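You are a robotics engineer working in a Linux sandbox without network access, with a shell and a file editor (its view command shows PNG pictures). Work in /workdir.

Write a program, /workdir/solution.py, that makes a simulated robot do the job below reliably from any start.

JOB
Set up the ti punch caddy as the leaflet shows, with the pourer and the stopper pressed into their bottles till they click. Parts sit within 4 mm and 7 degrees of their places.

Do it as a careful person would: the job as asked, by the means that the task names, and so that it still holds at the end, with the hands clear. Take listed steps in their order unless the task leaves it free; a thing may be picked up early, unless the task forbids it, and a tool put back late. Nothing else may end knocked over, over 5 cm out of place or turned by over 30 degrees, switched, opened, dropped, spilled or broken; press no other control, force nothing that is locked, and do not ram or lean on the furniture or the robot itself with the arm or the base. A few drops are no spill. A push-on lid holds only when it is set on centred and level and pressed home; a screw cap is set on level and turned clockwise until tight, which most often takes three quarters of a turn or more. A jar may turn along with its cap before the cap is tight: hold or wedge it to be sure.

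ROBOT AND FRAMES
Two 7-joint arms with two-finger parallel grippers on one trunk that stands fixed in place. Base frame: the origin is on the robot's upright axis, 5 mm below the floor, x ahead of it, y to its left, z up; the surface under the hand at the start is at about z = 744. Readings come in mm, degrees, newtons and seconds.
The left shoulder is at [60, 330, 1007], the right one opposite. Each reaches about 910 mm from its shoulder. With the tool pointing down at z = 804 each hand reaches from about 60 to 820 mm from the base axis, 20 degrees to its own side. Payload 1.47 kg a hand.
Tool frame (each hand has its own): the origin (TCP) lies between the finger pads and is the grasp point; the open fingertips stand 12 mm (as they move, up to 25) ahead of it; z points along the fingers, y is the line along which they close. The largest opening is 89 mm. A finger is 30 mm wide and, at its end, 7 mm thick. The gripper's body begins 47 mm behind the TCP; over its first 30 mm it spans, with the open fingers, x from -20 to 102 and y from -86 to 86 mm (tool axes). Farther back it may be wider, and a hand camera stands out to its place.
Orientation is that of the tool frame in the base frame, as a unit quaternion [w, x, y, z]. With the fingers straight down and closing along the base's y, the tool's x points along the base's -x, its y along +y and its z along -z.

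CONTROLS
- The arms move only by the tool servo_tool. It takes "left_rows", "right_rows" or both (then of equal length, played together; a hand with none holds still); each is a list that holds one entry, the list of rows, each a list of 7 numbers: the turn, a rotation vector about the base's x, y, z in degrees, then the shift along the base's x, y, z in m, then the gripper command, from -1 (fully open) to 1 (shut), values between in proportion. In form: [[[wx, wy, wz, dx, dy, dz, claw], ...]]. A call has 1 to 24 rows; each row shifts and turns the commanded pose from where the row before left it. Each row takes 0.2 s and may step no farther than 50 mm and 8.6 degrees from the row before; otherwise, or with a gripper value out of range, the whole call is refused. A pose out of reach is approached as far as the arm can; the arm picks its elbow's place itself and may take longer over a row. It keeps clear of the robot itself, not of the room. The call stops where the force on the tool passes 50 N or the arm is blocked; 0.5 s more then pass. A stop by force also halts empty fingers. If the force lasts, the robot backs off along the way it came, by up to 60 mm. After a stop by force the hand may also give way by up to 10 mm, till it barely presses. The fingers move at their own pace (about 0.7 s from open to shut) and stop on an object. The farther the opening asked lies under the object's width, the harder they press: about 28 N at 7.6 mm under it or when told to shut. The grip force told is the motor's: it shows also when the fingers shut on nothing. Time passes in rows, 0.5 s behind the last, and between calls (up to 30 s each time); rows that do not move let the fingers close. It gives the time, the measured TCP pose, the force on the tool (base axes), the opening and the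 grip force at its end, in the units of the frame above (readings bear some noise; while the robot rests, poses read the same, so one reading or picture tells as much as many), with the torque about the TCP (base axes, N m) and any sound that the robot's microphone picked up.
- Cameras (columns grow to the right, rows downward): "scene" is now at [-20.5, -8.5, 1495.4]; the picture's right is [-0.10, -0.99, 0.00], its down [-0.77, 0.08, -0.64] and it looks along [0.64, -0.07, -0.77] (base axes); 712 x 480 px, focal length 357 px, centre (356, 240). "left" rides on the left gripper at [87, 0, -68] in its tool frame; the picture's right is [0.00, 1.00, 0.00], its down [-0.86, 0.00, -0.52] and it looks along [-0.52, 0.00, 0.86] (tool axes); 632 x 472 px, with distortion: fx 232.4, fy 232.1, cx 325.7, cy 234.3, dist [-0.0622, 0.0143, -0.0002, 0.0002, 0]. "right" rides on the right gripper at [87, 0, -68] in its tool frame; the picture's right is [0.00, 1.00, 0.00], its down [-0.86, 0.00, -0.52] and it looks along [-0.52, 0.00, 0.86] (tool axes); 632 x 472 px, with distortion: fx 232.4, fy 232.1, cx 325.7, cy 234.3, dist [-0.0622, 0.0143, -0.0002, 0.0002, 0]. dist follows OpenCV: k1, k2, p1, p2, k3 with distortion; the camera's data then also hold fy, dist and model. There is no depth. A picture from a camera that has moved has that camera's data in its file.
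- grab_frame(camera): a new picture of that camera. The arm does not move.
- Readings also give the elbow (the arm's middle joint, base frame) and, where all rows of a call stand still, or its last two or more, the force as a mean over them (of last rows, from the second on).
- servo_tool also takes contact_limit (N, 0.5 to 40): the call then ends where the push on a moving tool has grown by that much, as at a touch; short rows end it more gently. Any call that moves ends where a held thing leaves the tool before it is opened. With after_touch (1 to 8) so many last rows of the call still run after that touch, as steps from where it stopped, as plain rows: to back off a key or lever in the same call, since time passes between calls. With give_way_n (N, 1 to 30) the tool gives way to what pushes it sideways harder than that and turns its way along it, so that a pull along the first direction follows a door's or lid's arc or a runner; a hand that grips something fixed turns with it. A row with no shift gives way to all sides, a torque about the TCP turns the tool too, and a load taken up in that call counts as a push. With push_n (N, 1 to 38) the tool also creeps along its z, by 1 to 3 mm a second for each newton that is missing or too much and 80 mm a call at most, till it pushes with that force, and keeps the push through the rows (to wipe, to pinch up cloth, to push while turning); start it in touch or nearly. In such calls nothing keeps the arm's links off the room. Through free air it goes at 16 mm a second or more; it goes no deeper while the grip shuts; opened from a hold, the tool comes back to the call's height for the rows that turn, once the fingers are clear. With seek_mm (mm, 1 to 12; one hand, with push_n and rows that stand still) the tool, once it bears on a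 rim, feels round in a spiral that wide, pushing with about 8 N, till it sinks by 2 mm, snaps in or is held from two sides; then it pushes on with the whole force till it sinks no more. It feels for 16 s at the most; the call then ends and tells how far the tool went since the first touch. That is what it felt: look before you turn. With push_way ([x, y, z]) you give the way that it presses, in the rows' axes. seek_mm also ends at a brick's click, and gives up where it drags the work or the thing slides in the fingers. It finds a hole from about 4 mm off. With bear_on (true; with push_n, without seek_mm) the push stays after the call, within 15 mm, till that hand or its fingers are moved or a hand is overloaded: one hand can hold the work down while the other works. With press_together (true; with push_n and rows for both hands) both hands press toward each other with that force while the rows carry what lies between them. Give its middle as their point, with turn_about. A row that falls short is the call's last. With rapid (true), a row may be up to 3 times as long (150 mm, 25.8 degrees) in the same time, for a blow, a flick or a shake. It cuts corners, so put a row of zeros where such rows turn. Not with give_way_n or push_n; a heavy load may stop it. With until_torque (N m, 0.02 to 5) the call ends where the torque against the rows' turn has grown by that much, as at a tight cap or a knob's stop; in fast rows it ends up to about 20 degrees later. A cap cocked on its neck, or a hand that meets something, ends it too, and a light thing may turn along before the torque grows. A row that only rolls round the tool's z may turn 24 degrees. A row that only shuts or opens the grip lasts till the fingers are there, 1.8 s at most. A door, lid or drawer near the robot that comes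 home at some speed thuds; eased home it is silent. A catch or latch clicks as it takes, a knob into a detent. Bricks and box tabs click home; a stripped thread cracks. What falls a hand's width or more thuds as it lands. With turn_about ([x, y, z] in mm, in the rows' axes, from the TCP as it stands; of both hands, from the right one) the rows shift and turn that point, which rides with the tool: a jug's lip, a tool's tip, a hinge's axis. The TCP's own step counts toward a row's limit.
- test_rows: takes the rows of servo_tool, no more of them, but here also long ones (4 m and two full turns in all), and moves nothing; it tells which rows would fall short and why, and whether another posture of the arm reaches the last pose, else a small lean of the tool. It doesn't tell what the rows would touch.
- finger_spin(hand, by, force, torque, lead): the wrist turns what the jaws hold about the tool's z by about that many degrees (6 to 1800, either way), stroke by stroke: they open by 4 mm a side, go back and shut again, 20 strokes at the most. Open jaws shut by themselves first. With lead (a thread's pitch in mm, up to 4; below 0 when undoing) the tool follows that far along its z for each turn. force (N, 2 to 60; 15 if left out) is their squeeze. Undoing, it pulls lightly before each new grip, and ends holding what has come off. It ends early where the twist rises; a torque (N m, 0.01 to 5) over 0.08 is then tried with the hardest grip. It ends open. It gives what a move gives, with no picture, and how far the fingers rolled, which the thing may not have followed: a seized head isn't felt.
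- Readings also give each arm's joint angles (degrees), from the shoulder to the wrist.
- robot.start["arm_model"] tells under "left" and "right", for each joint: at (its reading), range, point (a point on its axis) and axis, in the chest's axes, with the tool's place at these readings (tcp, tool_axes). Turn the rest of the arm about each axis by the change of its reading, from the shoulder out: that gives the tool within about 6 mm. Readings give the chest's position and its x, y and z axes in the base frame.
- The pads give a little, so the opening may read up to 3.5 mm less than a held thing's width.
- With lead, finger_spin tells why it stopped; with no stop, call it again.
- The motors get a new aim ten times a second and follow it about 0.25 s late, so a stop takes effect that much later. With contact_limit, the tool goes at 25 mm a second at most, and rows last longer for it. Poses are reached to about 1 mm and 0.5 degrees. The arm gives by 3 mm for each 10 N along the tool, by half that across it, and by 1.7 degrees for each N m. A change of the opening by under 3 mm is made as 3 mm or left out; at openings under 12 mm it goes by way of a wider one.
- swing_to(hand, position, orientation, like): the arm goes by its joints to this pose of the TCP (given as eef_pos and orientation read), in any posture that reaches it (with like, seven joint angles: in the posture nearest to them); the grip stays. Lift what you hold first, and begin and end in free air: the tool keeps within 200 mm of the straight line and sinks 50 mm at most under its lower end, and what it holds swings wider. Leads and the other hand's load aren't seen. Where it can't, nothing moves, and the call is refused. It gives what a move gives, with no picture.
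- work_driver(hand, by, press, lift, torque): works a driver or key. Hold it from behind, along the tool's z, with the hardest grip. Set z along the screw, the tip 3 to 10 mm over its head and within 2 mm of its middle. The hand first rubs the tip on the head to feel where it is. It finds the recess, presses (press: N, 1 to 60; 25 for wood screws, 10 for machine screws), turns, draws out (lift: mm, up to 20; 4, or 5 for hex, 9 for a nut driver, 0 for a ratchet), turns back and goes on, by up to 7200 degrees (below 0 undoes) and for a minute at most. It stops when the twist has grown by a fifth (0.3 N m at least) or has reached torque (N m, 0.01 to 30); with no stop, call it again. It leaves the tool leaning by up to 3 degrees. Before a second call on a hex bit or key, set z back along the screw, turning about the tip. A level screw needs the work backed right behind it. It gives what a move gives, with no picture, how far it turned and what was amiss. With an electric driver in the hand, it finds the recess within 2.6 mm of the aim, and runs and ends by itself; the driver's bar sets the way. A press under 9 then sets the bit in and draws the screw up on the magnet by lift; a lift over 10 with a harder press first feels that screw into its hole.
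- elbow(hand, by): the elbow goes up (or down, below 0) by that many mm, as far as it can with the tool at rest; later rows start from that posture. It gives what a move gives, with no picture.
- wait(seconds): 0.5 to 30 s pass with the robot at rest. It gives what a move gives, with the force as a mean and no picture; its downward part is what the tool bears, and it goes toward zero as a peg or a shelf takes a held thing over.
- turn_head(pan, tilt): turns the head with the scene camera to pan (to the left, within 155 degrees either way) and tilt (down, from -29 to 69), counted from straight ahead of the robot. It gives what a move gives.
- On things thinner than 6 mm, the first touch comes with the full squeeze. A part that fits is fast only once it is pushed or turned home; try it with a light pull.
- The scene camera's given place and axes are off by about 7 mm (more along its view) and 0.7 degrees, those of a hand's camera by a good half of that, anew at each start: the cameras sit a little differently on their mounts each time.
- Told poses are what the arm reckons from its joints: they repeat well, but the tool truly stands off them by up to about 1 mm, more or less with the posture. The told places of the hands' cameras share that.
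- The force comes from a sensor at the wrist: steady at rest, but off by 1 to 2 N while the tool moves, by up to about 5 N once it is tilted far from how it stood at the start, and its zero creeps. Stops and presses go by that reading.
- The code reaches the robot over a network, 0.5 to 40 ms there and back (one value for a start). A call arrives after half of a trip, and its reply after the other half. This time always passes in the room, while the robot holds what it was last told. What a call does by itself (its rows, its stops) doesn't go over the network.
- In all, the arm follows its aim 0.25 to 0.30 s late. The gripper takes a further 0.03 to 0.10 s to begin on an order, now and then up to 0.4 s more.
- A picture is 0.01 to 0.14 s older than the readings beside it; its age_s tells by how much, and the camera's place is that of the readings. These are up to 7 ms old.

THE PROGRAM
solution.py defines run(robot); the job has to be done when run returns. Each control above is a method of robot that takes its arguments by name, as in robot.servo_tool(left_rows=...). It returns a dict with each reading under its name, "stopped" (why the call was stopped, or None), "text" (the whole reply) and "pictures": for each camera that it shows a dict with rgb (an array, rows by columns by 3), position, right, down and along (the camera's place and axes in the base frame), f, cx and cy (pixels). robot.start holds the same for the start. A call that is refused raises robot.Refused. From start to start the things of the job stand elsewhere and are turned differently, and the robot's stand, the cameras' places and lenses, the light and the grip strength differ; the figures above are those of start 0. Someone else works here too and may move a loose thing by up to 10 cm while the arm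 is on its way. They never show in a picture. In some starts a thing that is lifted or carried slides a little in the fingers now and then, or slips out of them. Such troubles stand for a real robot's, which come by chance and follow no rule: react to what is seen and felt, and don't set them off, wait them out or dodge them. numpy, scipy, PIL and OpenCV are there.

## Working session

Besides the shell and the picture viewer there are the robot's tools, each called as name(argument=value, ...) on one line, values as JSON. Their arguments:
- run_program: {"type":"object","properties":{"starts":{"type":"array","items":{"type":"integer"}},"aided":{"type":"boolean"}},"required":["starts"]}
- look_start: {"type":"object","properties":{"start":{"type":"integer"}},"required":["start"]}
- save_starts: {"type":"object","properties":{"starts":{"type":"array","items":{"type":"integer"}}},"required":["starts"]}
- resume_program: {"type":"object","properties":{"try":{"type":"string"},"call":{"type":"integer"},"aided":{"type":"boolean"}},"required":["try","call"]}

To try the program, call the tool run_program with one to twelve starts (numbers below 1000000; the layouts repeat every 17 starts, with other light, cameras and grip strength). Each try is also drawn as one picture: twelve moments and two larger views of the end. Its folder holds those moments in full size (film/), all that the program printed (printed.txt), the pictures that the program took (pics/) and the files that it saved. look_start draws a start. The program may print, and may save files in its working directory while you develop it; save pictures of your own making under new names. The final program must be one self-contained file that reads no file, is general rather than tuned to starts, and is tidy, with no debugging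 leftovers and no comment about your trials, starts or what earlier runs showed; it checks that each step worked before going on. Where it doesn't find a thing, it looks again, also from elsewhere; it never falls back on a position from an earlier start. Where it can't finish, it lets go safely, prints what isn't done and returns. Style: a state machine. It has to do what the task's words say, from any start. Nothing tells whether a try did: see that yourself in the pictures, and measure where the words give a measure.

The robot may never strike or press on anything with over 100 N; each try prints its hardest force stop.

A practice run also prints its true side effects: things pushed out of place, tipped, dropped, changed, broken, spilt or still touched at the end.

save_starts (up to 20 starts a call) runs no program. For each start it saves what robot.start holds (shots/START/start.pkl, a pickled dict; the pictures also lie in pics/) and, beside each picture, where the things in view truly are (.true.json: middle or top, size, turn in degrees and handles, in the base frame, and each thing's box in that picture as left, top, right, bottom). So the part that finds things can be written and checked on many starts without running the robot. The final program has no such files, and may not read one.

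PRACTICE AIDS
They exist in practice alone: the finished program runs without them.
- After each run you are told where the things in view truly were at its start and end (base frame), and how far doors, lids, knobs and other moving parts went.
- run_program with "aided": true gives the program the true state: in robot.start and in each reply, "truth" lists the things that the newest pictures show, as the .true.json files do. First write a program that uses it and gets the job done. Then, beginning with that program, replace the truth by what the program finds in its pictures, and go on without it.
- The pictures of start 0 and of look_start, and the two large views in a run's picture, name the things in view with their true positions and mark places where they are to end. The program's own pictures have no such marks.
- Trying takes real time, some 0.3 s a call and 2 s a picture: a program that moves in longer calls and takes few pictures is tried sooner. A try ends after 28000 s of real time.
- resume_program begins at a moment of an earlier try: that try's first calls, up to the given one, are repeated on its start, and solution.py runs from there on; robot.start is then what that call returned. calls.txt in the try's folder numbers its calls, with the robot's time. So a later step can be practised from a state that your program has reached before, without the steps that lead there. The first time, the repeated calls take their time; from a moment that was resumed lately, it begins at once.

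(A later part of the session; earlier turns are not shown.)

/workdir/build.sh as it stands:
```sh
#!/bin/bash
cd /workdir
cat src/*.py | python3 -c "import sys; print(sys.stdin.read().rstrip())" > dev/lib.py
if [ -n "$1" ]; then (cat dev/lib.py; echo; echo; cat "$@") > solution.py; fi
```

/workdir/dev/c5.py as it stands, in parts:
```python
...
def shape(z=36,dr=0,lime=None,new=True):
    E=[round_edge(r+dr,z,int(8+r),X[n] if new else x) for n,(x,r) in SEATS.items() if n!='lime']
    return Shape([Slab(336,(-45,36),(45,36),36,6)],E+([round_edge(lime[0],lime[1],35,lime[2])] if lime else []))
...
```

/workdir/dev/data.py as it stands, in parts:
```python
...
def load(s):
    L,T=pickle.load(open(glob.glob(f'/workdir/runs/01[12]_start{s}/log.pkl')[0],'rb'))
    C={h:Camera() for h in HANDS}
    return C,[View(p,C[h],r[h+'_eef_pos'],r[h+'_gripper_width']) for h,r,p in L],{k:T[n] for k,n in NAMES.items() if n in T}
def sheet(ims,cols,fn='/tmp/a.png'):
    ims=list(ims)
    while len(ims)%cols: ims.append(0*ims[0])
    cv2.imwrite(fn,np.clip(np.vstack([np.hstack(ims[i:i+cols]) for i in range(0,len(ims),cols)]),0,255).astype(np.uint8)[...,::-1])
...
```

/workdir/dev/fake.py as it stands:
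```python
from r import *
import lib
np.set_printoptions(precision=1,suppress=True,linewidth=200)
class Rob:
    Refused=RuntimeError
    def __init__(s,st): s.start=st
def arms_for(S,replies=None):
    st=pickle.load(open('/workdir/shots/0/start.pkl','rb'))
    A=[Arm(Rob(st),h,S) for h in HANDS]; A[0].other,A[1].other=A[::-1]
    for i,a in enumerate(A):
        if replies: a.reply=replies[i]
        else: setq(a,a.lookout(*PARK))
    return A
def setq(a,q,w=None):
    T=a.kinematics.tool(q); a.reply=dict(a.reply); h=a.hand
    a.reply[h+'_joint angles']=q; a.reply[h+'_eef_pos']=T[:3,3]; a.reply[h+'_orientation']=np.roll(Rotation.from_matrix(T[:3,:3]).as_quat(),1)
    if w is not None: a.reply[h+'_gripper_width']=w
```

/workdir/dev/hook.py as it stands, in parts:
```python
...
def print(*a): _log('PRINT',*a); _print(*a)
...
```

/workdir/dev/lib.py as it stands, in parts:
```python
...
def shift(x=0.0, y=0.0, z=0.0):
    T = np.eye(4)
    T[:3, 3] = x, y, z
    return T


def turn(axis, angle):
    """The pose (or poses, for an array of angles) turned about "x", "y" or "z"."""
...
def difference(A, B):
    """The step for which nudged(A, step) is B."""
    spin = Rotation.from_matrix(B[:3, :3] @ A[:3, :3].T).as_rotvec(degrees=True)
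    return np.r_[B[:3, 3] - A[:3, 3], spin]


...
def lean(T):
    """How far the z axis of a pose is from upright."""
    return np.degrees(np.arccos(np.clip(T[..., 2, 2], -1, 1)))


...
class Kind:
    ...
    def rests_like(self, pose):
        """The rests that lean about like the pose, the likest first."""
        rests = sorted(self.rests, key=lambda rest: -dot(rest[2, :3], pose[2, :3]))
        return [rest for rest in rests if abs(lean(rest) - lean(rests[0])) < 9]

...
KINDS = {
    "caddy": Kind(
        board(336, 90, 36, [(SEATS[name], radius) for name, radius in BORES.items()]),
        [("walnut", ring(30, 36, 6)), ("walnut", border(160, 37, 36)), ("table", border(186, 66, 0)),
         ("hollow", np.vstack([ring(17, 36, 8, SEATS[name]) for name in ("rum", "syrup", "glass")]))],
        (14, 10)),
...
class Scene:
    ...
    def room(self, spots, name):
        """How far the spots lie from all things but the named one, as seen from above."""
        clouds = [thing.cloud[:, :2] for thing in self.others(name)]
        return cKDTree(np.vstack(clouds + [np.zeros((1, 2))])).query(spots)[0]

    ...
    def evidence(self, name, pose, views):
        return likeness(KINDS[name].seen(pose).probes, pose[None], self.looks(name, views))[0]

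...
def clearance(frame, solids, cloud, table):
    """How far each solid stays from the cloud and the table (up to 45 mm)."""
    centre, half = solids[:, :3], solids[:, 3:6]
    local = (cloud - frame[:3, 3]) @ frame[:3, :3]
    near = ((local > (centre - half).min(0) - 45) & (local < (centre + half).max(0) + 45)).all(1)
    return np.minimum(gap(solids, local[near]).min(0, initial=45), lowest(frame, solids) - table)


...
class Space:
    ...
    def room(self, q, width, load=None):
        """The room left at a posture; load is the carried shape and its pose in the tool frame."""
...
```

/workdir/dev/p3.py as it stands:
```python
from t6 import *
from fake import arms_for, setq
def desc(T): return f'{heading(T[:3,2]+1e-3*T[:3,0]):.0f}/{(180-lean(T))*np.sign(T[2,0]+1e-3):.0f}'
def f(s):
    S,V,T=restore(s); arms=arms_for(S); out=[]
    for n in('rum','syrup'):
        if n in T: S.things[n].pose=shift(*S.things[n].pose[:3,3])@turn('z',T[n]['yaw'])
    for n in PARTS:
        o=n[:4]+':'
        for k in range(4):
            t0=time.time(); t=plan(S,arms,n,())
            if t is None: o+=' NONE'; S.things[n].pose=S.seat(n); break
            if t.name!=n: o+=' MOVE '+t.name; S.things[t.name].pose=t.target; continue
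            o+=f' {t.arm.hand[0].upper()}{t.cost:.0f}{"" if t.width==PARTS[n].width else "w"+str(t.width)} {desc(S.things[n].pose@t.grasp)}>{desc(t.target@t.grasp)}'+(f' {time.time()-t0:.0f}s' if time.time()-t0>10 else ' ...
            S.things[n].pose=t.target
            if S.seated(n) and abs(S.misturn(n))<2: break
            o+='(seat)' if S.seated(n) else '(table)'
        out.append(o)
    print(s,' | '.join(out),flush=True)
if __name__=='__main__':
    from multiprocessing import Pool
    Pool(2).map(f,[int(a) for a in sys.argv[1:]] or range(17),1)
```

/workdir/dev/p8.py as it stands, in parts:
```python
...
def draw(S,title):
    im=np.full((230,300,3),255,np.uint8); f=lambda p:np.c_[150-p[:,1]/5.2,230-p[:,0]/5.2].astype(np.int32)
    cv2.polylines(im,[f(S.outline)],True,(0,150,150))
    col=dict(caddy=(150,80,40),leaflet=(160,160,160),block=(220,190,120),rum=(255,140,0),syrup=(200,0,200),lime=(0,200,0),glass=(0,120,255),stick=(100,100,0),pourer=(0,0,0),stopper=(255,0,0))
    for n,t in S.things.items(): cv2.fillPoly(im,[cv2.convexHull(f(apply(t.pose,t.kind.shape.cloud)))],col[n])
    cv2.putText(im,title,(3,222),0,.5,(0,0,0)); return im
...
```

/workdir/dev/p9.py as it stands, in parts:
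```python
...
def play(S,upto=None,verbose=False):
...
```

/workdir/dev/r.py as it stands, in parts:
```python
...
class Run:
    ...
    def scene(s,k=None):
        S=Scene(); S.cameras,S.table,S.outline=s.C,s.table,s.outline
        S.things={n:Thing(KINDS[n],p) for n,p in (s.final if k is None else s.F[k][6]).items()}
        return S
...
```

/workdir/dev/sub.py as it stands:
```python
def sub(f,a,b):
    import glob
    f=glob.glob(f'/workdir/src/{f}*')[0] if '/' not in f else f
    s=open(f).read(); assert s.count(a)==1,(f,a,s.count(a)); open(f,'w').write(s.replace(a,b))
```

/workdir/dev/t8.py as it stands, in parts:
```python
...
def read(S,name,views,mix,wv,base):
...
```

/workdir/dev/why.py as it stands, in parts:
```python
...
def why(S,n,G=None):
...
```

```bash
cd /workdir && cp -r src old/src55 && PYTHONPATH=dev:$PYTHONPATH python - <<'EOF'
from sub import sub
sub('35','''    fallen: "Kind" = None           # its probes and look when it lies, where those differ
''','''    fallen: "Kind" = None           # its probes and look when it lies, where those differ
    odd_rests: tuple = ()           # rare ones, which can only be told from close by
''')
sub('35','''(5, 20), tuple(turn("y", a) @ shift(z=-7) for a in (90, 180))),''','''(5, 20), tuple(turn("y", a) @ shift(z=-7) for a in (90, 180)), odd_rests=(turn("y", 66) @ shift(z=-7),)),''')
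sub('50','''        rests = KINDS[name].rests_like(self.things[name].pose) if nearby else KINDS[name].rests
''','''        kind = KINDS[name]
        rests = (*kind.rests_like(self.things[name].pose), *kind.odd_rests) if nearby else kind.rests
''')
sub('50','''                            if met > max(0.45, rival) and score * met > merit:
''','''                            if (met > max(0.45, rival) and score * met > merit
                                    and (not nearby or self.evidence(name, pose, views) > 0.45)):
''')
EOF
./build.sh; export OMP_NUM_THREADS=1 OPENBLAS_NUM_THREADS=1; cd dev; (python loc.py B stick,stopper 036 041 042 043 044 045 046 047 049 050 051 052 054 055) > /tmp/b1.txt 2>&1 & (python loc.py B2 pourer,lime,glass,rum,syrup 036 041 042 043 044 045 046 047 049 050 051 052 054 055) > /tmp/b2.txt 2>&1; wait
cat > cmp.py <<'EOF'
from loc import *
A,B=({k:v for s in ('','2') for k,v in pickle.load(open(f'/tmp/loc_{t}{s}.pkl','rb')).items()} for t in sys.argv[1:3])
print(len(A),len(B))
for k in A:
    a,b=A[k],B[k]
    if a[0]!=b[0] or np.abs(difference(a[1],b[1])).max()>0.3: print(k,a[0],b[0],f'err {a[2]:.1f}: {a[3]:.1f} -> {b[3]:.1f} lean {lean(a[1]):.0f} -> {lean(b[1]):.0f} ev {a[5]:.2f} {b[5]:.2f}')
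EOF
python cmp.py A B
```

```text
856 856
('055_start16', 1084, 'stick') True False err 9.7: 91.8 -> 9.7 lean 87 -> 87 ev 0.31 0.37
('043_start384', 212, 'stopper') False True err 97.3: 97.3 -> 0.6 lean 90 -> 66 ev 0.01 0.56
('050_start3', 293, 'pourer') True True err 4.8: 138.6 -> 2.2 lean 90 -> 90 ev 0.39 0.74
('050_start3', 965, 'stopper') True True err 10.3: 0.2 -> 2.7 lean 90 -> 66 ev 0.72 0.71
('055_start14', 593, 'stopper') True True err 4.9: 0.7 -> 1.0 lean 90 -> 66 ev 0.77 0.84
('055_start16', 660, 'stopper') True True err 2.8: 4.3 -> 0.7 lean 90 -> 66 ev 0.85 0.73
('055_start16', 669, 'stopper') True True err 4.3: 4.3 -> 0.7 lean 90 -> 66 ev 0.84 0.74
```

```bash
cd /workdir/dev && export OMP_NUM_THREADS=1 OPENBLAS_NUM_THREADS=1; cat p9.py | head -50; cat > why2.py <<'EOF'
from why import *
from r import Run
ims=[]
for tag,n in (('055_start9','syrup'),('055_start10','rum'),('055_start15','rum')):
    S=Run(tag).scene(); print('==',tag); why(S,n); ims.append(cv2.resize(draw(S,tag+n),None,fx=1.5,fy=1.5))
sheet(ims,3)
EOF
python why2.py; grep -h PRINT ../runs/055_start{9,10,15}/log.txt | cut -c1-150
```

```text
from p8 import *
from fake import arms_for, setq
from p3 import desc
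from types import SimpleNamespace as NS
def synth(i):
    rg=np.random.default_rng(i); S=base(i%17)
    if rg.random()<.5:
        S.outline=(S.outline*(1,-1))[::-1]
        for n,t in S.things.items():
            h=heading(t.pose[:,0]); t.pose=t.pose.copy(); t.pose[1,3]*=-1
            if n not in PARTS: t.pose=spun(t.pose,180-2*h)
    mid=lambda n:apply(S.things[n].pose,KINDS[n].shape.cloud)[:,:2]
    cen={n:(mid(n).max(0)+mid(n).min(0))/2 for n in PARTS}; old={n:S.things.pop(n) for n in PARTS}
    spots=rg.permutation(list(cen.values())); xmax=spots[:,0].max()
    for n,spot in sorted(zip(PARTS,spots),key=lambda a:a[0]!='stick'):
        need=2 if rg.random()<.3 and n in('stick','pourer','stopper') else 20
        for k in range(999):
            p=spot+rg.normal(size=2)*(15+k/2)
            P=shift(*p,0)@turn('z',rg.uniform(0,360))@shift(*-cen[n],0)@old[n].pose
            c=apply(P,KINDS[n].shape.cloud)[:,:2]
            if p[0]<=xmax and S.room(c,n).min()>need and S.inset(c).min()>30 and not S.ledge(c).any(): break
        S.things[n]=Thing(KINDS[n],P)
    return S
def play(S,upto=None,verbose=False):
    arms=arms_for(S); out=[]; bad=False; moves=0
    for n in PARTS:
        if n==upto: return arms
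        o=n[:4]+':'
        for k in range(6):
            t=(n=='rum' and not S.seated(n) and k<3 and fetching(S,arms,())) or next_transfer(S,arms,n,())
            if t is None:
                o+=' NONE'+(f'(turn {S.misturn(n):.0f})' if S.seated(n) else ''); bad=True; S.things[n].pose=S.seat(n); break
            moves+=1
            if t.name!=n: o+=' MOVE '+t.name; S.things[t.name].pose=t.target; continue
            o+=f' {t.arm.hand[0].upper()}{t.cost:.0f}'
            S.things[n].pose=t.target
            if S.seated(n) and abs(S.misturn(n))<2: break
            o+='s' if S.seated(n) else 't'
        else: o+=' LOOP'; bad=True
        try:
            V=[NS(pose=shift(z=200)@S.things[n].pose)]
            for k in range(SIGHTS[n][-1]):
                a,q=viewpoint(S,arms,arms[0],n,V); V.append(NS(pose=a.kinematics.tool(q)@S.cameras[a.hand].mount))
            if PARTS[n].cap: pressing(S,arms,n)
        except Trouble as e: o+=f' [{e}]'; bad=True
        out.append(o)
    return bad,moves,' | '.join(out)
def f(i):
    t0=time.time(); bad,moves,o=play(synth(i))
    print('BAD' if bad else 'ok ',i,f'L{i%17} {moves} moves {time.time()-t0:.0f}s',o,flush=True)
== 055_start9
syrup [856.2 -33.6 763.8] 742.8700912976549 head -80 lean 90.0 [760.5 -74.6 743. ]
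Counter({'far': 3205, 'noik': 189}) 98
   -9.1 -9.1 5 right 692 33 -99 10/34 -34 42 [-16. -11.  67.]
   -9.1 -9.1 5 right 691 33 -99 10/34 -34 42 [-17. -12.  68.]
takes 0  
takes 0  
== 055_start10
rum [883.9  35.9 770.9] 745.0260107937637 head 76 lean 90.0 [722.9 -48.3 745. ]
Counter({'far': 4374, 'noik': 92}) 0
takes 0  
takes 0  
== 055_start15
rum [788.6 -77.9 802.8] 734.4952575864966 head 47 lean 110.0 [ 713.2 -196.5  734.4]
Counter({'far': 4150, 'noik': 144}) 410
   14.5 14.5 1 right 697 33 33 47/30 0 52 [-22.  -0.  33.]
   14.0 14.0 1 right 649 33 33 47/45 0 52 [-19.  -0.  27.]
takes 40 llllllllllllllllllllllllllllll lllll
takes 98 llllllllllllllllplllllllllllll lllllplllllllllll
[49 88s] PRINT carry: practice rum [555. 236. 788.] 0
[160 255s] PRINT carry: practice pourer [760.  75. 973.] 24
[205 346s] PRINT grasp: the fingers met something on the way to the pourer
[280 495s] PRINT lift: the pourer has shifted in the grip
[449 750s] PRINT carry: practice syrup [730. -79. 818.] 2
[500 837s] PRINT plan: no way found to set the syrup
[550 928s] PRINT plan: no way found to set the syrup
[605 1037s] PRINT Not done: the syrup is not in its seat; the stopper is not in its seat; the lime is not in its seat; the glass is not in its seat; t
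[605 1037s] PRINT time 1037 calls 605 pics 129 cpu 969
[51 97s] PRINT carry: practice rum [688.  47. 816.] 3
[85 134s] PRINT plan: no way found to set the rum
[116 196s] PRINT plan: no way found to set the rum
[147 260s] PRINT Not done: the rum is not in its seat; the pourer is not in its seat; the syrup is not in its seat; the stopper is not in its seat; th
[147 260s] PRINT time 260 calls 147 pics 42 cpu 587
[50 94s] PRINT carry: practice rum [748. -95. 840.] 0
[84 131s] PRINT plan: no way found to set the rum
[115 194s] PRINT plan: no way found to set the rum
[146 256s] PRINT Not done: the rum is not in its seat; the pourer is not in its seat; the syrup is not in its seat; the stopper is not in its seat; th
[146 256s] PRINT time 256 calls 146 pics 42 cpu 653
```

View /tmp/a.png

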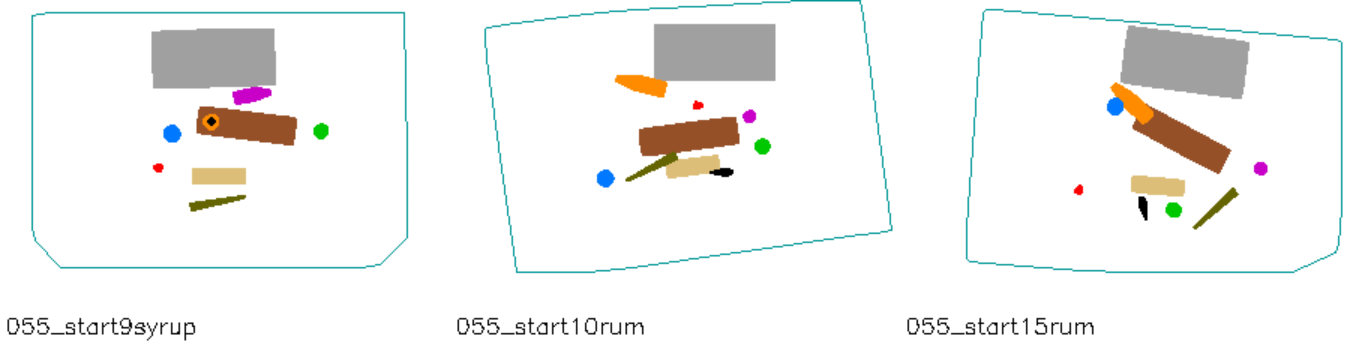

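```bash
cd /workdir/dev && export OMP_NUM_THREADS=1 OPENBLAS_NUM_THREADS=1; cat > why3.py <<'EOF'
from why import *
from r import Run
S=Run('055_start15').scene(); P=S.things['rum'].pose
for n,t in S.things.items():
    if n!='rum': print(n,[round(clearance(shift(z=z)@P,KINDS['rum'].shape.solids,t.cloud,0).min(),1) for z in (0,20,44,62,80,100)], round(cKDTree(t.cloud).query(S.things['rum'].cloud)[0].min(),1))
print(KINDS['rum'].shape.solids)
EOF
python why3.py; grep -n "solids" -B2 -A8 ../src/30_shapes.py | sed -n 1,80p
```

```text
caddy [np.float64(-5.7), np.float64(12.9), np.float64(35.3), np.float64(45.0), np.float64(45.0), np.float64(45.0)] 2.4
leaflet [np.float64(16.7), np.float64(25.0), np.float64(34.8), np.float64(43.0), np.float64(45.0), np.float64(45.0)] 16.8
block [np.float64(45.0), np.float64(45.0), np.float64(45.0), np.float64(45.0), np.float64(45.0), np.float64(45.0)] 189.4
syrup [np.float64(45.0), np.float64(45.0), np.float64(45.0), np.float64(45.0), np.float64(45.0), np.float64(45.0)] 398.9
lime [np.float64(45.0), np.float64(45.0), np.float64(45.0), np.float64(45.0), np.float64(45.0), np.float64(45.0)] 297.4
stopper [np.float64(45.0), np.float64(45.0), np.float64(45.0), np.float64(45.0), np.float64(45.0), np.float64(45.0)] 306.6
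pourer [np.float64(45.0), np.float64(45.0), np.float64(45.0), np.float64(45.0), np.float64(45.0), np.float64(45.0)] 259.2
stick [np.float64(45.0), np.float64(45.0), np.float64(45.0), np.float64(45.0), np.float64(45.0), np.float64(45.0)] 375.1
glass [np.float64(-0.8), np.float64(-2.7), np.float64(-5.0), np.float64(1.6), np.float64(13.6), np.float64(30.3)] 1.7
[[  0.    0.   54.   26.   26.   54.   26. ]
 [  0.    0.  124.   26.   26.   16.   26. ]
 [  0.    0.  155.   12.6  12.6  15.   12.6]]
17-
18-
19:def gap(solids, points):
20-    """Distance from each point to each solid; negative inside."""
21:    d = np.abs(points[:, None] - solids[:, :3]) - solids[:, 3:6]
22:    x, y, z = d[..., 0] + solids[:, 6], d[..., 1] + solids[:, 6], d[..., 2]
23-
24-    def outside(a, b):
25-        return np.hypot(np.maximum(a, 0), np.maximum(b, 0)) + np.minimum(np.maximum(a, b), 0)
26-
27:    return outside(outside(x, y) - solids[:, 6], z)
28-
29-
30-def straight_edge(a, b, count):
31-    return np.c_[line(a, b, count, 0.08), np.tile(unit(np.subtract(b, a)), (count, 1))]
32-
33-
34-def round_edge(radius, z, count, x=0.0):
35-    return np.c_[ring(radius, z, count, x), np.cross(UP, ring(1, 0, count))]
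--
126-
127-    @cached_property
128:    def solids(self):
129-        return np.array([box(*zip(p.hull.min(0), p.hull.max(0))) if p.b[:2].any()
130-                         else cylinder(max(p.radii), (p.a[2], p.b[2])) for p in self.pieces])
131-
132-    def edges(self, eye):
133-        """Rows of point and direction: the marks, and the outline as seen from the eye."""
134-        along = unit(-eye)
135-        right = unit(np.cross(along, [0.3, 0.5, 0.8]))
136-        axes = np.c_[right, np.cross(along, right), along]
--
162-@lru_cache(64)
163-def gripper(width):
164:    """The hand's solids in the tool frame; the first four are the fingers."""
165-    tip, y = fingertip(width), width / 2
166-    steps = ((15.5, y, y + 7, 0, 15), (15.5, y, y + 14, 15, 48), (18, y + 3, y + 24, 42, 62),
167-             (16, 14, 54 + 0.36 * width, 60, 95))
168:    solids = [box((-x, x), (s * inner, s * outer), (tip - back, tip - front))
169-              for x, inner, outer, front, back in steps for s in (-1, 1)]
170:    return np.array(solids + [
171-        box((-24, 27), (-54, 54), (-80, -47)), box((-38, 38), (-54, 54), (-175, -80)),
172-        box((-55, -30), (-18, 18), (-118, -80)), box((68, 108), (-22, 22), (-104, -61)),
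173-        box((35, 90), (-20, 20), (-128, -92))])
174-
175-
176-def finger_edges(width):
177-    """The edges of the hand that its own camera sees."""
178-    tip, edges = fingertip(width), [straight_edge((27.1, -20, -47), (27.1, 20, -47), 14)]
```

```bash
cd /workdir && PYTHONPATH=dev:$PYTHONPATH python - <<'EOF'
from sub import sub
sub('60','''space.room(start, width, load) > -3
''','''space.room(start, width, load) > -3 - space.leeway
''')
EOF
./build.sh; cd dev; export OMP_NUM_THREADS=1 OPENBLAS_NUM_THREADS=1; cat > why3.py <<'EOF'
from why import *
from r import Run
S=Run('055_start15').scene(); t0=time.time(); print(play(S),time.time()-t0)
EOF
python why3.py; cd ..; awk 'length>120' dev/lib.py; python -m pyflakes dev/lib.py 2>&1 | head; cat src/20_kin.py
```

```text
(False, 10, 'rum: R9t L5s R0 | pour: R3s R0 | syru: R1 | stop: R1 | lime: R0 | glas: L0 | stic: R0') 32.90412902832031
python3.13: No module named pyflakes
# -------------------------------------------------------------- kinematics

class Kinematics:
    """One arm. With all joints at zero it points straight up from its shoulder."""

    LINKS = np.array([[0, 0, 0], [0, 0, 0], [0, 0, 293], [52.5, 0, 0],
                      [-77.5, 0, 342.5], [0, 0, 0], [-76, 0, 97]])
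    TOOL = shift(z=149.8) @ turn("z", 180)

    def __init__(self, model, chest):
        self.shoulder = np.add(chest, model["point"][0])
        self.signs = np.where(np.arange(7) % 2, 1.0, np.sign(model["axis"][0][2]))
        self.low, self.high = np.array(model["range"], float).T

    def frames(self, q):
        """Poses of the seven links and the tool, for postures q of shape (..., 7)."""
        q = np.asarray(q, float) * self.signs
        T, out = shift(*self.shoulder), []
        for k, link in enumerate(self.LINKS):
            T = T @ shift(*link) @ turn("zy"[k % 2], q[..., k])
            out.append(T)
        return np.stack(out + [T @ self.TOOL], axis=-3)

    def tool(self, q):
        return self.frames(q)[..., 7, :, :]

    def slack(self, q):
        """Degrees left to the nearest joint stop."""
        return np.minimum(q - self.low, self.high - q).min(-1)

    def postures(self, T):
        """The elbow-up postures that put the tool at T, and how awkward each is."""
        upper, fore = self.LINKS[2] + self.LINKS[3], self.LINKS[4]
        a, b = np.linalg.norm(upper), np.linalg.norm(fore)
        rake_a, rake_b = np.arctan2(upper[0], upper[2]), np.arctan2(-fore[0], fore[2])
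        q7 = np.tile(np.arange(-168.0, 169.0, 1.5), 2)
        side = np.repeat([1.0, -1.0], len(q7) // 2)
        F6 = T @ inv(self.TOOL) @ turn("z", -q7) @ shift(*-self.LINKS[6])
        span = F6[:, :3, 3] - self.shoulder
        d = np.linalg.norm(span, axis=1)
        with np.errstate(invalid="ignore", divide="ignore"):
            q4 = np.arccos((d * d - a * a - b * b) / (2 * a * b)) + rake_a + rake_b
            cone = np.arccos((d * d + b * b - a * a) / (2 * d * b)) + rake_b
            u, v = dot(span, F6[:, :3, 2]) / d, -dot(span, F6[:, :3, 0]) / d
            q6 = np.arctan2(v, u) + side * np.arccos(np.cos(cone) / np.hypot(u, v))
        ok = np.isfinite(q4 + q6)
        q4, q6, q7, span = np.degrees(q4[ok]), wrap(np.degrees(q6[ok])), q7[ok], span[ok]
        F5 = (F6[ok] @ turn("y", -q6))[:, :3, :3]
        forearm = F5[:, :, 2]
        hinge = unit(np.cross(span, forearm))
        q5 = np.arctan2(dot(hinge, F5[:, :, 0]), dot(hinge, F5[:, :, 1]))
        F4 = np.stack([np.cross(hinge, forearm), hinge, forearm], axis=2)
        F3 = F4 @ turn("y", -q4)[:, :3, :3]
        s = np.where(F3[:, 2, 0] <= 0, 1.0, -1.0)
        q1 = np.arctan2(s * F3[:, 1, 2], s * F3[:, 0, 2])
        q2 = s * np.arccos(np.clip(F3[:, 2, 2], -1, 1))
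        q3 = np.arctan2(s * F3[:, 2, 1], -s * F3[:, 2, 0])
        q = np.c_[np.degrees([q1, q2, q3]).T, q4, np.degrees(q5), q6, q7] * self.signs
        swivel = np.degrees(np.arccos(np.clip(dot(hinge, unit(np.cross(UP, span))), -1, 1)))
        slack = self.slack(q)
        awkward = ((swivel / 45) ** 2 + (q[:, 4] / 130) ** 2 + (q7 / 150) ** 2
                   + (np.maximum(25 - slack, 0) / 12) ** 2 + (np.maximum(50 - q4, 0) / 15) ** 2)
        ok = (slack > 6) & (swivel < 75) & (q4 < 158) & (q6 < 135)
        return q[ok], awkward[ok]

    def settle(self, q, T):
        """The posture nearest to q that puts the tool at T, or None."""
        q = np.array(q, float)
        scale = np.array([1, 1, 1, 4, 4, 4.0])
        for _ in range(30):
            F = self.frames(q)
            error = difference(F[7], T) * scale
            if np.abs(error).max() < 0.1:
                return q if self.slack(q) > 3 else None
            axes = np.array([F[k, :3, 2 - k % 2] for k in range(7)]) * self.signs[:, None]
            J = (np.c_[np.radians(np.cross(axes, F[7, :3, 3] - F[:7, :3, 3])), axes] * scale).T
            step = J.T @ np.linalg.solve(J @ J.T + 0.003 * np.eye(6), error)
            q += step * min(1.0, 12 / np.abs(step).max())
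        return None
```

```bash
cd /workdir && ./build.sh && cp dev/lib.py solution.py && cp dev/lib.py dev/lib56.py && cp -r src old/src56 && python -c "import ast;ast.parse(open('solution.py').read())" && grep -n "open(\|pickle\|truth\|_log\|start [0-9]" solution.py; wc -l solution.py
```

```text
2225 solution.py
```

run_program(starts=[554,555,556,557,558,559,560,561,562,563,564,565], aided=false)

```text
start 554: the program ran to its end; ended at 599 s after 426 calls; force stops 0; side effects: none; picture: runs/056_start554/film.png
truly, at the start (base frame, mm): punch caddy middle [722.0, -49.0, 765.0], turned -83.0 degrees; small rum bottle middle [505.0, -107.0, 831.0], turned 39.0 degrees; small syrup bottle middle [791.0, -260.0, 809.0], turned 96.0 degrees; serving lime middle [687.0, -303.0, 759.0], turned -116.0 degrees; small punch glass middle [577.0, 240.0, 782.0], turned -117.0 degrees; forked swizzle stick middle [614.0, 81.0, 754.0], turned -147.0 degrees; rum pourer middle [596.0, -163.0, 758.0], turned -171.0 degrees; syrup stopper middle [829.0, -83.0, 758.0], turned -96.0 degrees; drying block middle [618.0, -63.0, 761.0], turned -83.0 degrees
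truly, at the end (base frame, mm): punch caddy middle [722.0, -49.0, 765.0], turned -83.0 degrees; small rum bottle middle [706.0, 71.0, 845.0], turned -85.0 degrees; small syrup bottle middle [716.0, -1.0, 827.0], turned -82.0 degrees; serving lime middle [724.0, -69.0, 792.0], turned -51.0 degrees; small punch glass middle [733.0, -138.0, 806.0], turned -146.0 degrees; forked swizzle stick middle [740.0, -192.0, 851.0], turned -82.0 degrees; rum pourer middle [706.0, 72.0, 952.0], turned -85.0 degrees; syrup stopper middle [716.0, -1.0, 889.0], turned -168.0 degrees
The caddy is set up.

start 555: the program ran to its end; ended at 625 s after 442 calls; force stops 0; side effects: none; picture: runs/056_start555/film.png
truly, at the start (base frame, mm): punch caddy middle [717.0, 96.0, 764.0], turned 87.0 degrees; small rum bottle middle [483.0, 169.0, 830.0], turned -164.0 degrees; small syrup bottle middle [753.0, -214.0, 808.0], turned -58.0 degrees; serving lime middle [396.0, -238.0, 757.0], turned -105.0 degrees; small punch glass middle [605.0, 34.0, 780.0], turned -120.0 degrees; forked swizzle stick middle [625.0, -215.0, 754.0], turned 93.0 degrees; rum pourer middle [495.0, 253.0, 758.0], turned -92.0 degrees; syrup stopper middle [676.0, -189.0, 757.0], turned 168.0 degrees; drying block middle [527.0, -4.0, 760.0], turned -89.0 degrees
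truly, at the end (base frame, mm): punch caddy middle [717.0, 96.0, 764.0], turned 87.0 degrees; small rum bottle middle [710.0, -27.0, 844.0], turned 88.0 degrees; small syrup bottle middle [714.0, 48.0, 826.0], turned 85.0 degrees; serving lime middle [716.0, 117.0, 790.0], turned -101.0 degrees; small punch glass middle [720.0, 186.0, 804.0], turned -69.0 degrees; forked swizzle stick middle [725.0, 241.0, 850.0], turned 14.0 degrees; rum pourer middle [710.0, -27.0, 951.0], turned 84.0 degrees; syrup stopper middle [714.0, 48.0, 888.0], turned -168.0 degrees
The caddy is set up.

start 556: the program ran to its end; ended at 599 s after 439 calls; force stops 0; side effects: none; picture: runs/056_start556/film.png
truly, at the start (base frame, mm): punch caddy middle [654.0, 172.0, 748.0], turned -81.0 degrees; small rum bottle middle [684.0, 397.0, 814.0], turned 19.0 degrees; small syrup bottle middle [812.0, 42.0, 792.0], turned 33.0 degrees; serving lime middle [742.0, -94.0, 742.0], turned -59.0 degrees; small punch glass middle [361.0, 397.0, 765.0], turned -12.0 degrees; forked swizzle stick middle [468.0, 273.0, 738.0], turned 27.0 degrees; rum pourer middle [499.0, -17.0, 742.0], turned 88.0 degrees; syrup stopper middle [777.0, 266.0, 741.0], turned 68.0 degrees; drying block middle [523.0, 96.0, 744.0], turned -67.0 degrees
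truly, at the end (base frame, mm): punch caddy middle [654.0, 172.0, 748.0], turned -81.0 degrees; small rum bottle middle [636.0, 293.0, 828.0], turned -83.0 degrees; small syrup bottle middle [646.0, 219.0, 810.0], turned -80.0 degrees; serving lime middle [657.0, 151.0, 775.0], turned -4.0 degrees; small punch glass middle [669.0, 84.0, 789.0], turned -99.0 degrees; forked swizzle stick middle [674.0, 29.0, 834.0], turned -9.0 degrees; rum pourer middle [635.0, 293.0, 935.0], turned -78.0 degrees; syrup stopper middle [646.0, 219.0, 872.0], turned -96.0 degrees
The caddy is set up.

start 557: the program ran to its end; ended at 715 s after 507 calls; force stops 0; side effects: none; picture: runs/056_start557/film.png
truly, at the start (base frame, mm): punch caddy middle [730.0, 247.0, 750.0], turned -94.0 degrees; small rum bottle middle [551.0, 322.0, 816.0], turned 110.0 degrees; small syrup bottle middle [580.0, -84.0, 794.0], turned 4.0 degrees; serving lime middle [612.0, -17.0, 743.0], turned -85.0 degrees; small punch glass middle [572.0, 112.0, 766.0], turned -42.0 degrees; forked swizzle stick middle [734.0, -11.0, 740.0], turned -151.0 degrees; rum pourer middle [604.0, 217.0, 744.0], turned -71.0 degrees; syrup stopper middle [675.0, -148.0, 743.0], turned -117.0 degrees
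truly, at the end (base frame, mm): punch caddy middle [730.0, 247.0, 750.0], turned -94.0 degrees; small rum bottle middle [738.0, 370.0, 830.0], turned -94.0 degrees; small syrup bottle middle [732.0, 295.0, 812.0], turned -93.0 degrees; serving lime middle [728.0, 225.0, 776.0], turned 148.0 degrees; small punch glass middle [723.0, 158.0, 790.0], turned -47.0 degrees; forked swizzle stick middle [720.0, 105.0, 836.0], turned -20.0 degrees; rum pourer middle [738.0, 370.0, 937.0], turned -94.0 degrees; syrup stopper middle [732.0, 295.0, 874.0], turned 151.0 degrees
lift: the rum has left the grip
The caddy is set up.

start 558: the program ran to its end; ended at 629 s after 474 calls; force stops 0; side effects: none; picture: runs/056_start558/film.png
truly, at the start (base frame, mm): punch caddy middle [709.0, -40.0, 760.0], turned -96.0 degrees; small rum bottle middle [816.0, -119.0, 826.0], turned 109.0 degrees; small syrup bottle middle [588.0, -250.0, 804.0], turned 175.0 degrees; serving lime middle [650.0, -431.0, 753.0], turned 10.0 degrees; small punch glass middle [555.0, 170.0, 776.0], turned -70.0 degrees; forked swizzle stick middle [635.0, -314.0, 750.0], turned -28.0 degrees; rum pourer middle [756.0, 235.0, 754.0], turned 44.0 degrees; syrup stopper middle [521.0, 9.0, 753.0], turned 17.0 degrees; drying block middle [567.0, 8.0, 756.0], turned -116.0 degrees
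truly, at the end (base frame, mm): punch caddy middle [709.0, -40.0, 760.0], turned -96.0 degrees; small rum bottle middle [723.0, 82.0, 840.0], turned -96.0 degrees; small syrup bottle middle [714.0, 9.0, 822.0], turned -95.0 degrees; serving lime middle [707.0, -60.0, 786.0], turned -38.0 degrees; small punch glass middle [699.0, -130.0, 800.0], turned -103.0 degrees; forked swizzle stick middle [693.0, -182.0, 846.0], turned 48.0 degrees; rum pourer middle [723.0, 83.0, 947.0], turned -94.0 degrees; syrup stopper middle [714.0, 9.0, 884.0], turned 160.0 degrees
The caddy is set up.

start 559: the program ran to its end; ended at 611 s after 459 calls; force stops 0; side effects: none; picture: runs/056_start559/film.png
truly, at the start (base frame, mm): punch caddy middle [711.0, -196.0, 753.0], turned -118.0 degrees; small rum bottle middle [620.0, 172.0, 819.0], turned -142.0 degrees; small syrup bottle middle [610.0, -471.0, 796.0], turned 56.0 degrees; serving lime middle [466.0, -169.0, 746.0], turned -107.0 degrees; small punch glass middle [825.0, 34.0, 769.0], turned -35.0 degrees; forked swizzle stick middle [468.0, -312.0, 743.0], turned -48.0 degrees; rum pourer middle [472.0, -69.0, 746.0], turned -70.0 degrees; syrup stopper middle [537.0, 157.0, 746.0], turned -28.0 degrees; drying block middle [549.0, -114.0, 749.0], turned -95.0 degrees
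truly, at the end (base frame, mm): punch caddy middle [711.0, -196.0, 753.0], turned -118.0 degrees; small rum bottle middle [769.0, -89.0, 833.0], turned -117.0 degrees; small syrup bottle middle [734.0, -155.0, 814.0], turned -118.0 degrees; serving lime middle [702.0, -215.0, 779.0], turned -92.0 degrees; small punch glass middle [669.0, -275.0, 793.0], turned -63.0 degrees; forked swizzle stick middle [645.0, -322.0, 839.0], turned 25.0 degrees; rum pourer middle [769.0, -89.0, 940.0], turned -119.0 degrees; syrup stopper middle [734.0, -155.0, 877.0], turned -169.0 degrees
reach: the stopper does not show where it was
The caddy is set up.

start 560: the program ran to its end; ended at 626 s after 431 calls; force stops 0; side effects: none; picture: runs/056_start560/film.png
truly, at the start (base frame, mm): punch caddy middle [754.0, -265.0, 754.0], turned 112.0 degrees; small rum bottle middle [765.0, 83.0, 820.0], turned 48.0 degrees; small syrup bottle middle [702.0, -42.0, 798.0], turned -165.0 degrees; serving lime middle [559.0, -196.0, 748.0], turned -174.0 degrees; small punch glass middle [629.0, 295.0, 771.0], turned -9.0 degrees; forked swizzle stick middle [700.0, 185.0, 744.0], turned -25.0 degrees; rum pourer middle [660.0, 33.0, 748.0], turned 125.0 degrees; syrup stopper middle [480.0, 197.0, 747.0], turned 71.0 degrees; drying block middle [570.0, -18.0, 750.0], turned -84.0 degrees
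truly, at the end (base frame, mm): punch caddy middle [754.0, -265.0, 754.0], turned 112.0 degrees; small rum bottle middle [799.0, -379.0, 834.0], turned 109.0 degrees; small syrup bottle middle [771.0, -311.0, 816.0], turned 111.0 degrees; serving lime middle [746.0, -247.0, 781.0], turned -47.0 degrees; small punch glass middle [721.0, -183.0, 795.0], turned -35.0 degrees; forked swizzle stick middle [700.0, -129.0, 840.0], turned 40.0 degrees; rum pourer middle [799.0, -380.0, 941.0], turned 112.0 degrees; syrup stopper middle [771.0, -311.0, 878.0], turned 115.0 degrees
lay: the pourer has left the grip
The caddy is set up.

start 561: the program ran to its end; ended at 617 s after 451 calls; force stops 0; side effects: none; picture: runs/056_start561/film.png
truly, at the start (base frame, mm): punch caddy middle [623.0, 356.0, 764.0], turned -82.0 degrees; small rum bottle middle [714.0, 135.0, 830.0], turned 84.0 degrees; small syrup bottle middle [732.0, -250.0, 808.0], turned 85.0 degrees; serving lime middle [448.0, -186.0, 757.0], turned 174.0 degrees; small punch glass middle [415.0, 186.0, 780.0], turned -135.0 degrees; forked swizzle stick middle [622.0, -297.0, 754.0], turned 77.0 degrees; rum pourer middle [621.0, -90.0, 757.0], turned 176.0 degrees; syrup stopper middle [776.0, -182.0, 757.0], turned -145.0 degrees
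truly, at the end (base frame, mm): punch caddy middle [623.0, 356.0, 764.0], turned -82.0 degrees; small rum bottle middle [606.0, 477.0, 844.0], turned -83.0 degrees; small syrup bottle middle [616.0, 403.0, 826.0], turned -82.0 degrees; serving lime middle [627.0, 335.0, 790.0], turned 155.0 degrees; small punch glass middle [635.0, 267.0, 804.0], turned -144.0 degrees; forked swizzle stick middle [644.0, 213.0, 850.0], turned 63.0 degrees; rum pourer middle [606.0, 478.0, 951.0], turned -79.0 degrees; syrup stopper middle [616.0, 403.0, 888.0], turned -179.0 degrees
The caddy is set up.

start 562: the program ran to its end; ended at 459 s after 337 calls; force stops 0; side effects: none; picture: runs/056_start562/film.png
truly, at the start (base frame, mm): punch caddy middle [746.0, 390.0, 753.0], turned 100.0 degrees; small rum bottle middle [412.0, 433.0, 819.0], turned 120.0 degrees; small syrup bottle middle [911.0, 149.0, 797.0], turned -131.0 degrees; serving lime middle [551.0, 130.0, 747.0], turned 6.0 degrees; small punch glass middle [403.0, 329.0, 770.0], turned 4.0 degrees; forked swizzle stick middle [715.0, 141.0, 743.0], turned -12.0 degrees; rum pourer middle [492.0, 577.0, 747.0], turned -132.0 degrees; syrup stopper middle [631.0, 365.0, 746.0], turned -122.0 degrees; drying block middle [524.0, 293.0, 749.0], turned -82.0 degrees
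truly, at the end (base frame, mm): punch caddy middle [746.0, 390.0, 753.0], turned 100.0 degrees; small rum bottle middle [767.0, 270.0, 833.0], turned 100.0 degrees; small syrup bottle middle [754.0, 343.0, 815.0], turned 101.0 degrees; serving lime middle [743.0, 411.0, 780.0], turned 133.0 degrees; small punch glass middle [729.0, 479.0, 794.0], turned 20.0 degrees; forked swizzle stick middle [722.0, 533.0, 839.0], turned -47.0 degrees; rum pourer middle [767.0, 269.0, 940.0], turned 100.0 degrees; syrup stopper middle [754.0, 343.0, 877.0], turned 165.0 degrees; drying block middle [524.0, 293.0, 749.0], turned -82.0 degrees
The caddy is set up.

start 563: the program ran to its end; ended at 614 s after 438 calls; force stops 0; side effects: none; picture: runs/056_start563/film.png
truly, at the start (base frame, mm): punch caddy middle [754.0, 233.0, 759.0], turned -107.0 degrees; small rum bottle middle [716.0, 467.0, 825.0], turned -29.0 degrees; small syrup bottle middle [782.0, -97.0, 802.0], turned -103.0 degrees; serving lime middle [674.0, -85.0, 752.0], turned 31.0 degrees; small punch glass middle [586.0, 500.0, 775.0], turned -148.0 degrees; forked swizzle stick middle [567.0, 55.0, 748.0], turned -39.0 degrees; rum pourer middle [630.0, 60.0, 752.0], turned -58.0 degrees; syrup stopper middle [519.0, 64.0, 752.0], turned -88.0 degrees; drying block middle [588.0, 210.0, 755.0], turned -80.0 degrees
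truly, at the end (base frame, mm): punch caddy middle [754.0, 233.0, 759.0], turned -107.0 degrees; small rum bottle middle [789.0, 349.0, 839.0], turned -106.0 degrees; small syrup bottle middle [768.0, 279.0, 820.0], turned -106.0 degrees; serving lime middle [747.0, 213.0, 785.0], turned 118.0 degrees; small punch glass middle [726.0, 147.0, 799.0], turned 174.0 degrees; forked swizzle stick middle [711.0, 95.0, 845.0], turned -34.0 degrees; rum pourer middle [789.0, 350.0, 946.0], turned -107.0 degrees; syrup stopper middle [768.0, 279.0, 882.0], turned 172.0 degrees; drying block middle [588.0, 210.0, 755.0], turned -80.0 degrees
lift: the lime has left the grip
The caddy is set up.

start 564: the program ran to its end; ended at 544 s after 400 calls; force stops 0; side effects: none; picture: runs/056_start564/film.png
truly, at the start (base frame, mm): punch caddy middle [675.0, 57.0, 766.0], turned -94.0 degrees; small rum bottle middle [705.0, 321.0, 832.0], turned 154.0 degrees; small syrup bottle middle [509.0, -133.0, 810.0], turned -99.0 degrees; serving lime middle [614.0, -255.0, 759.0], turned 93.0 degrees; small punch glass middle [522.0, 252.0, 782.0], turned 145.0 degrees; forked swizzle stick middle [407.0, 151.0, 756.0], turned 11.0 degrees; rum pourer middle [755.0, -120.0, 759.0], turned 40.0 degrees; syrup stopper middle [587.0, -61.0, 759.0], turned 77.0 degrees; drying block middle [543.0, 70.0, 762.0], turned -87.0 degrees
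truly, at the end (base frame, mm): punch caddy middle [675.0, 57.0, 766.0], turned -94.0 degrees; small rum bottle middle [684.0, 178.0, 846.0], turned -93.0 degrees; small syrup bottle middle [678.0, 104.0, 828.0], turned -95.0 degrees; serving lime middle [673.0, 35.0, 792.0], turned 130.0 degrees; small punch glass middle [667.0, -32.0, 806.0], turned 136.0 degrees; forked swizzle stick middle [663.0, -86.0, 852.0], turned 121.0 degrees; rum pourer middle [684.0, 179.0, 953.0], turned -94.0 degrees; syrup stopper middle [678.0, 104.0, 890.0], turned -178.0 degrees
The caddy is set up.

start 565: the program ran to its end; ended at 795 s after 587 calls; force stops 0; side effects: none; picture: runs/056_start565/film.png
truly, at the start (base frame, mm): punch caddy middle [737.0, 133.0, 750.0], turned -81.0 degrees; small rum bottle middle [479.0, 209.0, 816.0], turned 113.0 degrees; small syrup bottle middle [846.0, -127.0, 794.0], turned -90.0 degrees; serving lime middle [571.0, -98.0, 743.0], turned -67.0 degrees; small punch glass middle [547.0, 367.0, 766.0], turned -75.0 degrees; forked swizzle stick middle [445.0, 57.0, 740.0], turned -93.0 degrees; rum pourer middle [632.0, 239.0, 743.0], turned -158.0 degrees; syrup stopper middle [747.0, -162.0, 743.0], turned -127.0 degrees; drying block middle [548.0, 62.0, 746.0], turned -87.0 degrees
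truly, at the end (base frame, mm): punch caddy middle [737.0, 133.0, 750.0], turned -81.0 degrees; small rum bottle middle [718.0, 254.0, 830.0], turned -80.0 degrees; small syrup bottle middle [730.0, 181.0, 812.0], turned -82.0 degrees; serving lime middle [739.0, 113.0, 776.0], turned -65.0 degrees; small punch glass middle [750.0, 44.0, 790.0], turned -90.0 degrees; forked swizzle stick middle [761.0, -8.0, 836.0], turned -8.0 degrees; rum pourer middle [718.0, 255.0, 937.0], turned -82.0 degrees; syrup stopper middle [730.0, 181.0, 874.0], turned 174.0 degrees
carry: the left arm did not arrive (stopped (left hand): the held thing left the tool; the commanded pose is now the measured one)
The caddy is set up.
```

```bash
cd /workdir && ls runs/056_start565; cat > /tmp/chk2.py <<'EOF'
import numpy as np
# caddy, rum, syrup, lime, glass, stick, pourer, stopper: x y z turn
D={554:"722 -49 765 -83 706 71 845 -85 716 -1 827 -82 724 -69 792 0 733 -138 806 0 740 -192 851 -82 706 72 952 -85 716 -1 889 0",
555:"717 96 764 87 710 -27 844 88 714 48 826 85 716 117 790 0 720 186 804 0 725 241 850 14 710 -27 951 84 714 48 888 0",
556:"654 172 748 -81 636 293 828 -83 646 219 810 -80 657 151 775 0 669 84 789 0 674 29 834 -9 635 293 935 -78 646 219 872 0",
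557:"730 247 750 -94 738 370 830 -94 732 295 812 -93 728 225 776 0 723 158 790 0 720 105 836 -20 738 370 937 -94 732 295 874 0",
558:"709 -40 760 -96 723 82 840 -96 714 9 822 -95 707 -60 786 0 699 -130 800 0 693 -182 846 48 723 83 947 -94 714 9 884 0",
559:"711 -196 753 -118 769 -89 833 -117 734 -155 814 -118 702 -215 779 0 669 -275 793 0 645 -322 839 25 769 -89 940 -119 734 -155 877 0",
560:"754 -265 754 112 799 -379 834 109 771 -311 816 111 746 -247 781 0 721 -183 795 0 700 -129 840 40 799 -380 941 112 771 -311 878 0",
561:"623 356 764 -82 606 477 844 -83 616 403 826 -82 627 335 790 0 635 267 804 0 644 213 850 63 606 478 951 -79 616 403 888 0",
562:"746 390 753 100 767 270 833 100 754 343 815 101 743 411 780 0 729 479 794 0 722 533 839 -47 767 269 940 100 754 343 877 0",
563:"754 233 759 -107 789 349 839 -106 768 279 820 -106 747 213 785 0 726 147 799 0 711 95 845 -34 789 350 946 -107 768 279 882 0",
564:"675 57 766 -94 684 178 846 -93 678 104 828 -95 673 35 792 0 667 -32 806 0 663 -86 852 121 684 179 953 -94 678 104 890 0",
565:"737 133 750 -81 718 254 830 -80 730 181 812 -82 739 113 776 0 750 44 790 0 761 -8 836 -8 718 255 937 -82 730 181 874 0"}
N=['rum','syrup','lime','glass','stick','pourer','stopper']; X=[-121.9,-47.8,20.9,89.4,145,-123,-47.8]; P=[360,360,0,0,72,360,0]
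for s,t in D.items():
    a=np.array(t.split(),float).reshape(8,4); c=a[0]; u=np.array([np.cos(np.radians(c[3])),np.sin(np.radians(c[3]))])
    print(s,' '.join(f"{n[:4]} {np.linalg.norm(r[:2]-c[:2]-x*u):.1f}/{r[2]-c[2]:.0f}"+(f"/{(r[3]-c[3]+p/2)%p-p/2:+.0f}°" if p else '') for n,x,p,r in zip(N,X,P,a[1:])))
EOF
python /tmp/chk2.py
```

```text
calls.txt
film
film.png
pics
printed.txt
solution.py
554 rum 1.5/80/-2° syru 0.6/62/+1° lime 0.9/27 glas 0.3/41 stic 1.0/86/+1° pour 1.5/187/-2° stop 0.6/124
555 rum 1.4/80/+1° syru 0.6/62/-2° lime 2.1/26 glas 1.8/40 stic 0.5/86/-1° pour 0.6/187/-3° stop 0.6/124
556 rum 1.2/80/-2° syru 0.6/62/+1° lime 0.4/27 glas 1.1/41 stic 2.7/86/+0° pour 0.5/187/+3° stop 0.6/124
557 rum 1.5/80/+0° syru 1.4/62/+1° lime 1.3/26 glas 0.8/40 stic 2.6/86/+2° pour 0.7/187/+0° stop 1.4/124
558 rum 1.5/80/+0° syru 1.5/62/+1° lime 0.8/26 glas 1.3/40 stic 2.4/86/+0° pour 1.3/187/+2° stop 1.5/124
559 rum 1.0/80/+1° syru 1.3/61/+0° lime 1.0/26 glas 0.1/40 stic 2.9/86/-1° pour 1.6/187/-1° stop 1.3/124
560 rum 1.2/80/-3° syru 1.9/62/-1° lime 1.4/27 glas 1.0/41 stic 1.6/86/+0° pour 1.4/187/+0° stop 1.9/124
561 rum 0.3/80/-1° syru 0.5/62/+0° lime 1.1/26 glas 0.6/40 stic 1.0/86/+1° pour 0.2/187/+3° stop 0.5/124
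562 rum 0.2/80/+0° syru 0.3/62/+1° lime 0.8/27 glas 1.8/41 stic 1.2/86/-3° pour 0.4/187/+0° stop 0.3/124
563 rum 0.9/80/+1° syru 0.3/61/+1° lime 0.9/26 glas 1.9/40 stic 0.9/86/+1° pour 1.1/187/+0° stop 0.3/123
564 rum 0.8/80/+1° syru 0.8/62/-1° lime 1.3/26 glas 1.8/40 stic 2.5/86/-1° pour 0.8/187/+0° stop 0.8/124
565 rum 0.6/80/+1° syru 0.9/62/-1° lime 1.4/26 glas 1.2/40 stic 2.6/86/+1° pour 0.6/187/-1° stop 0.9/124
```

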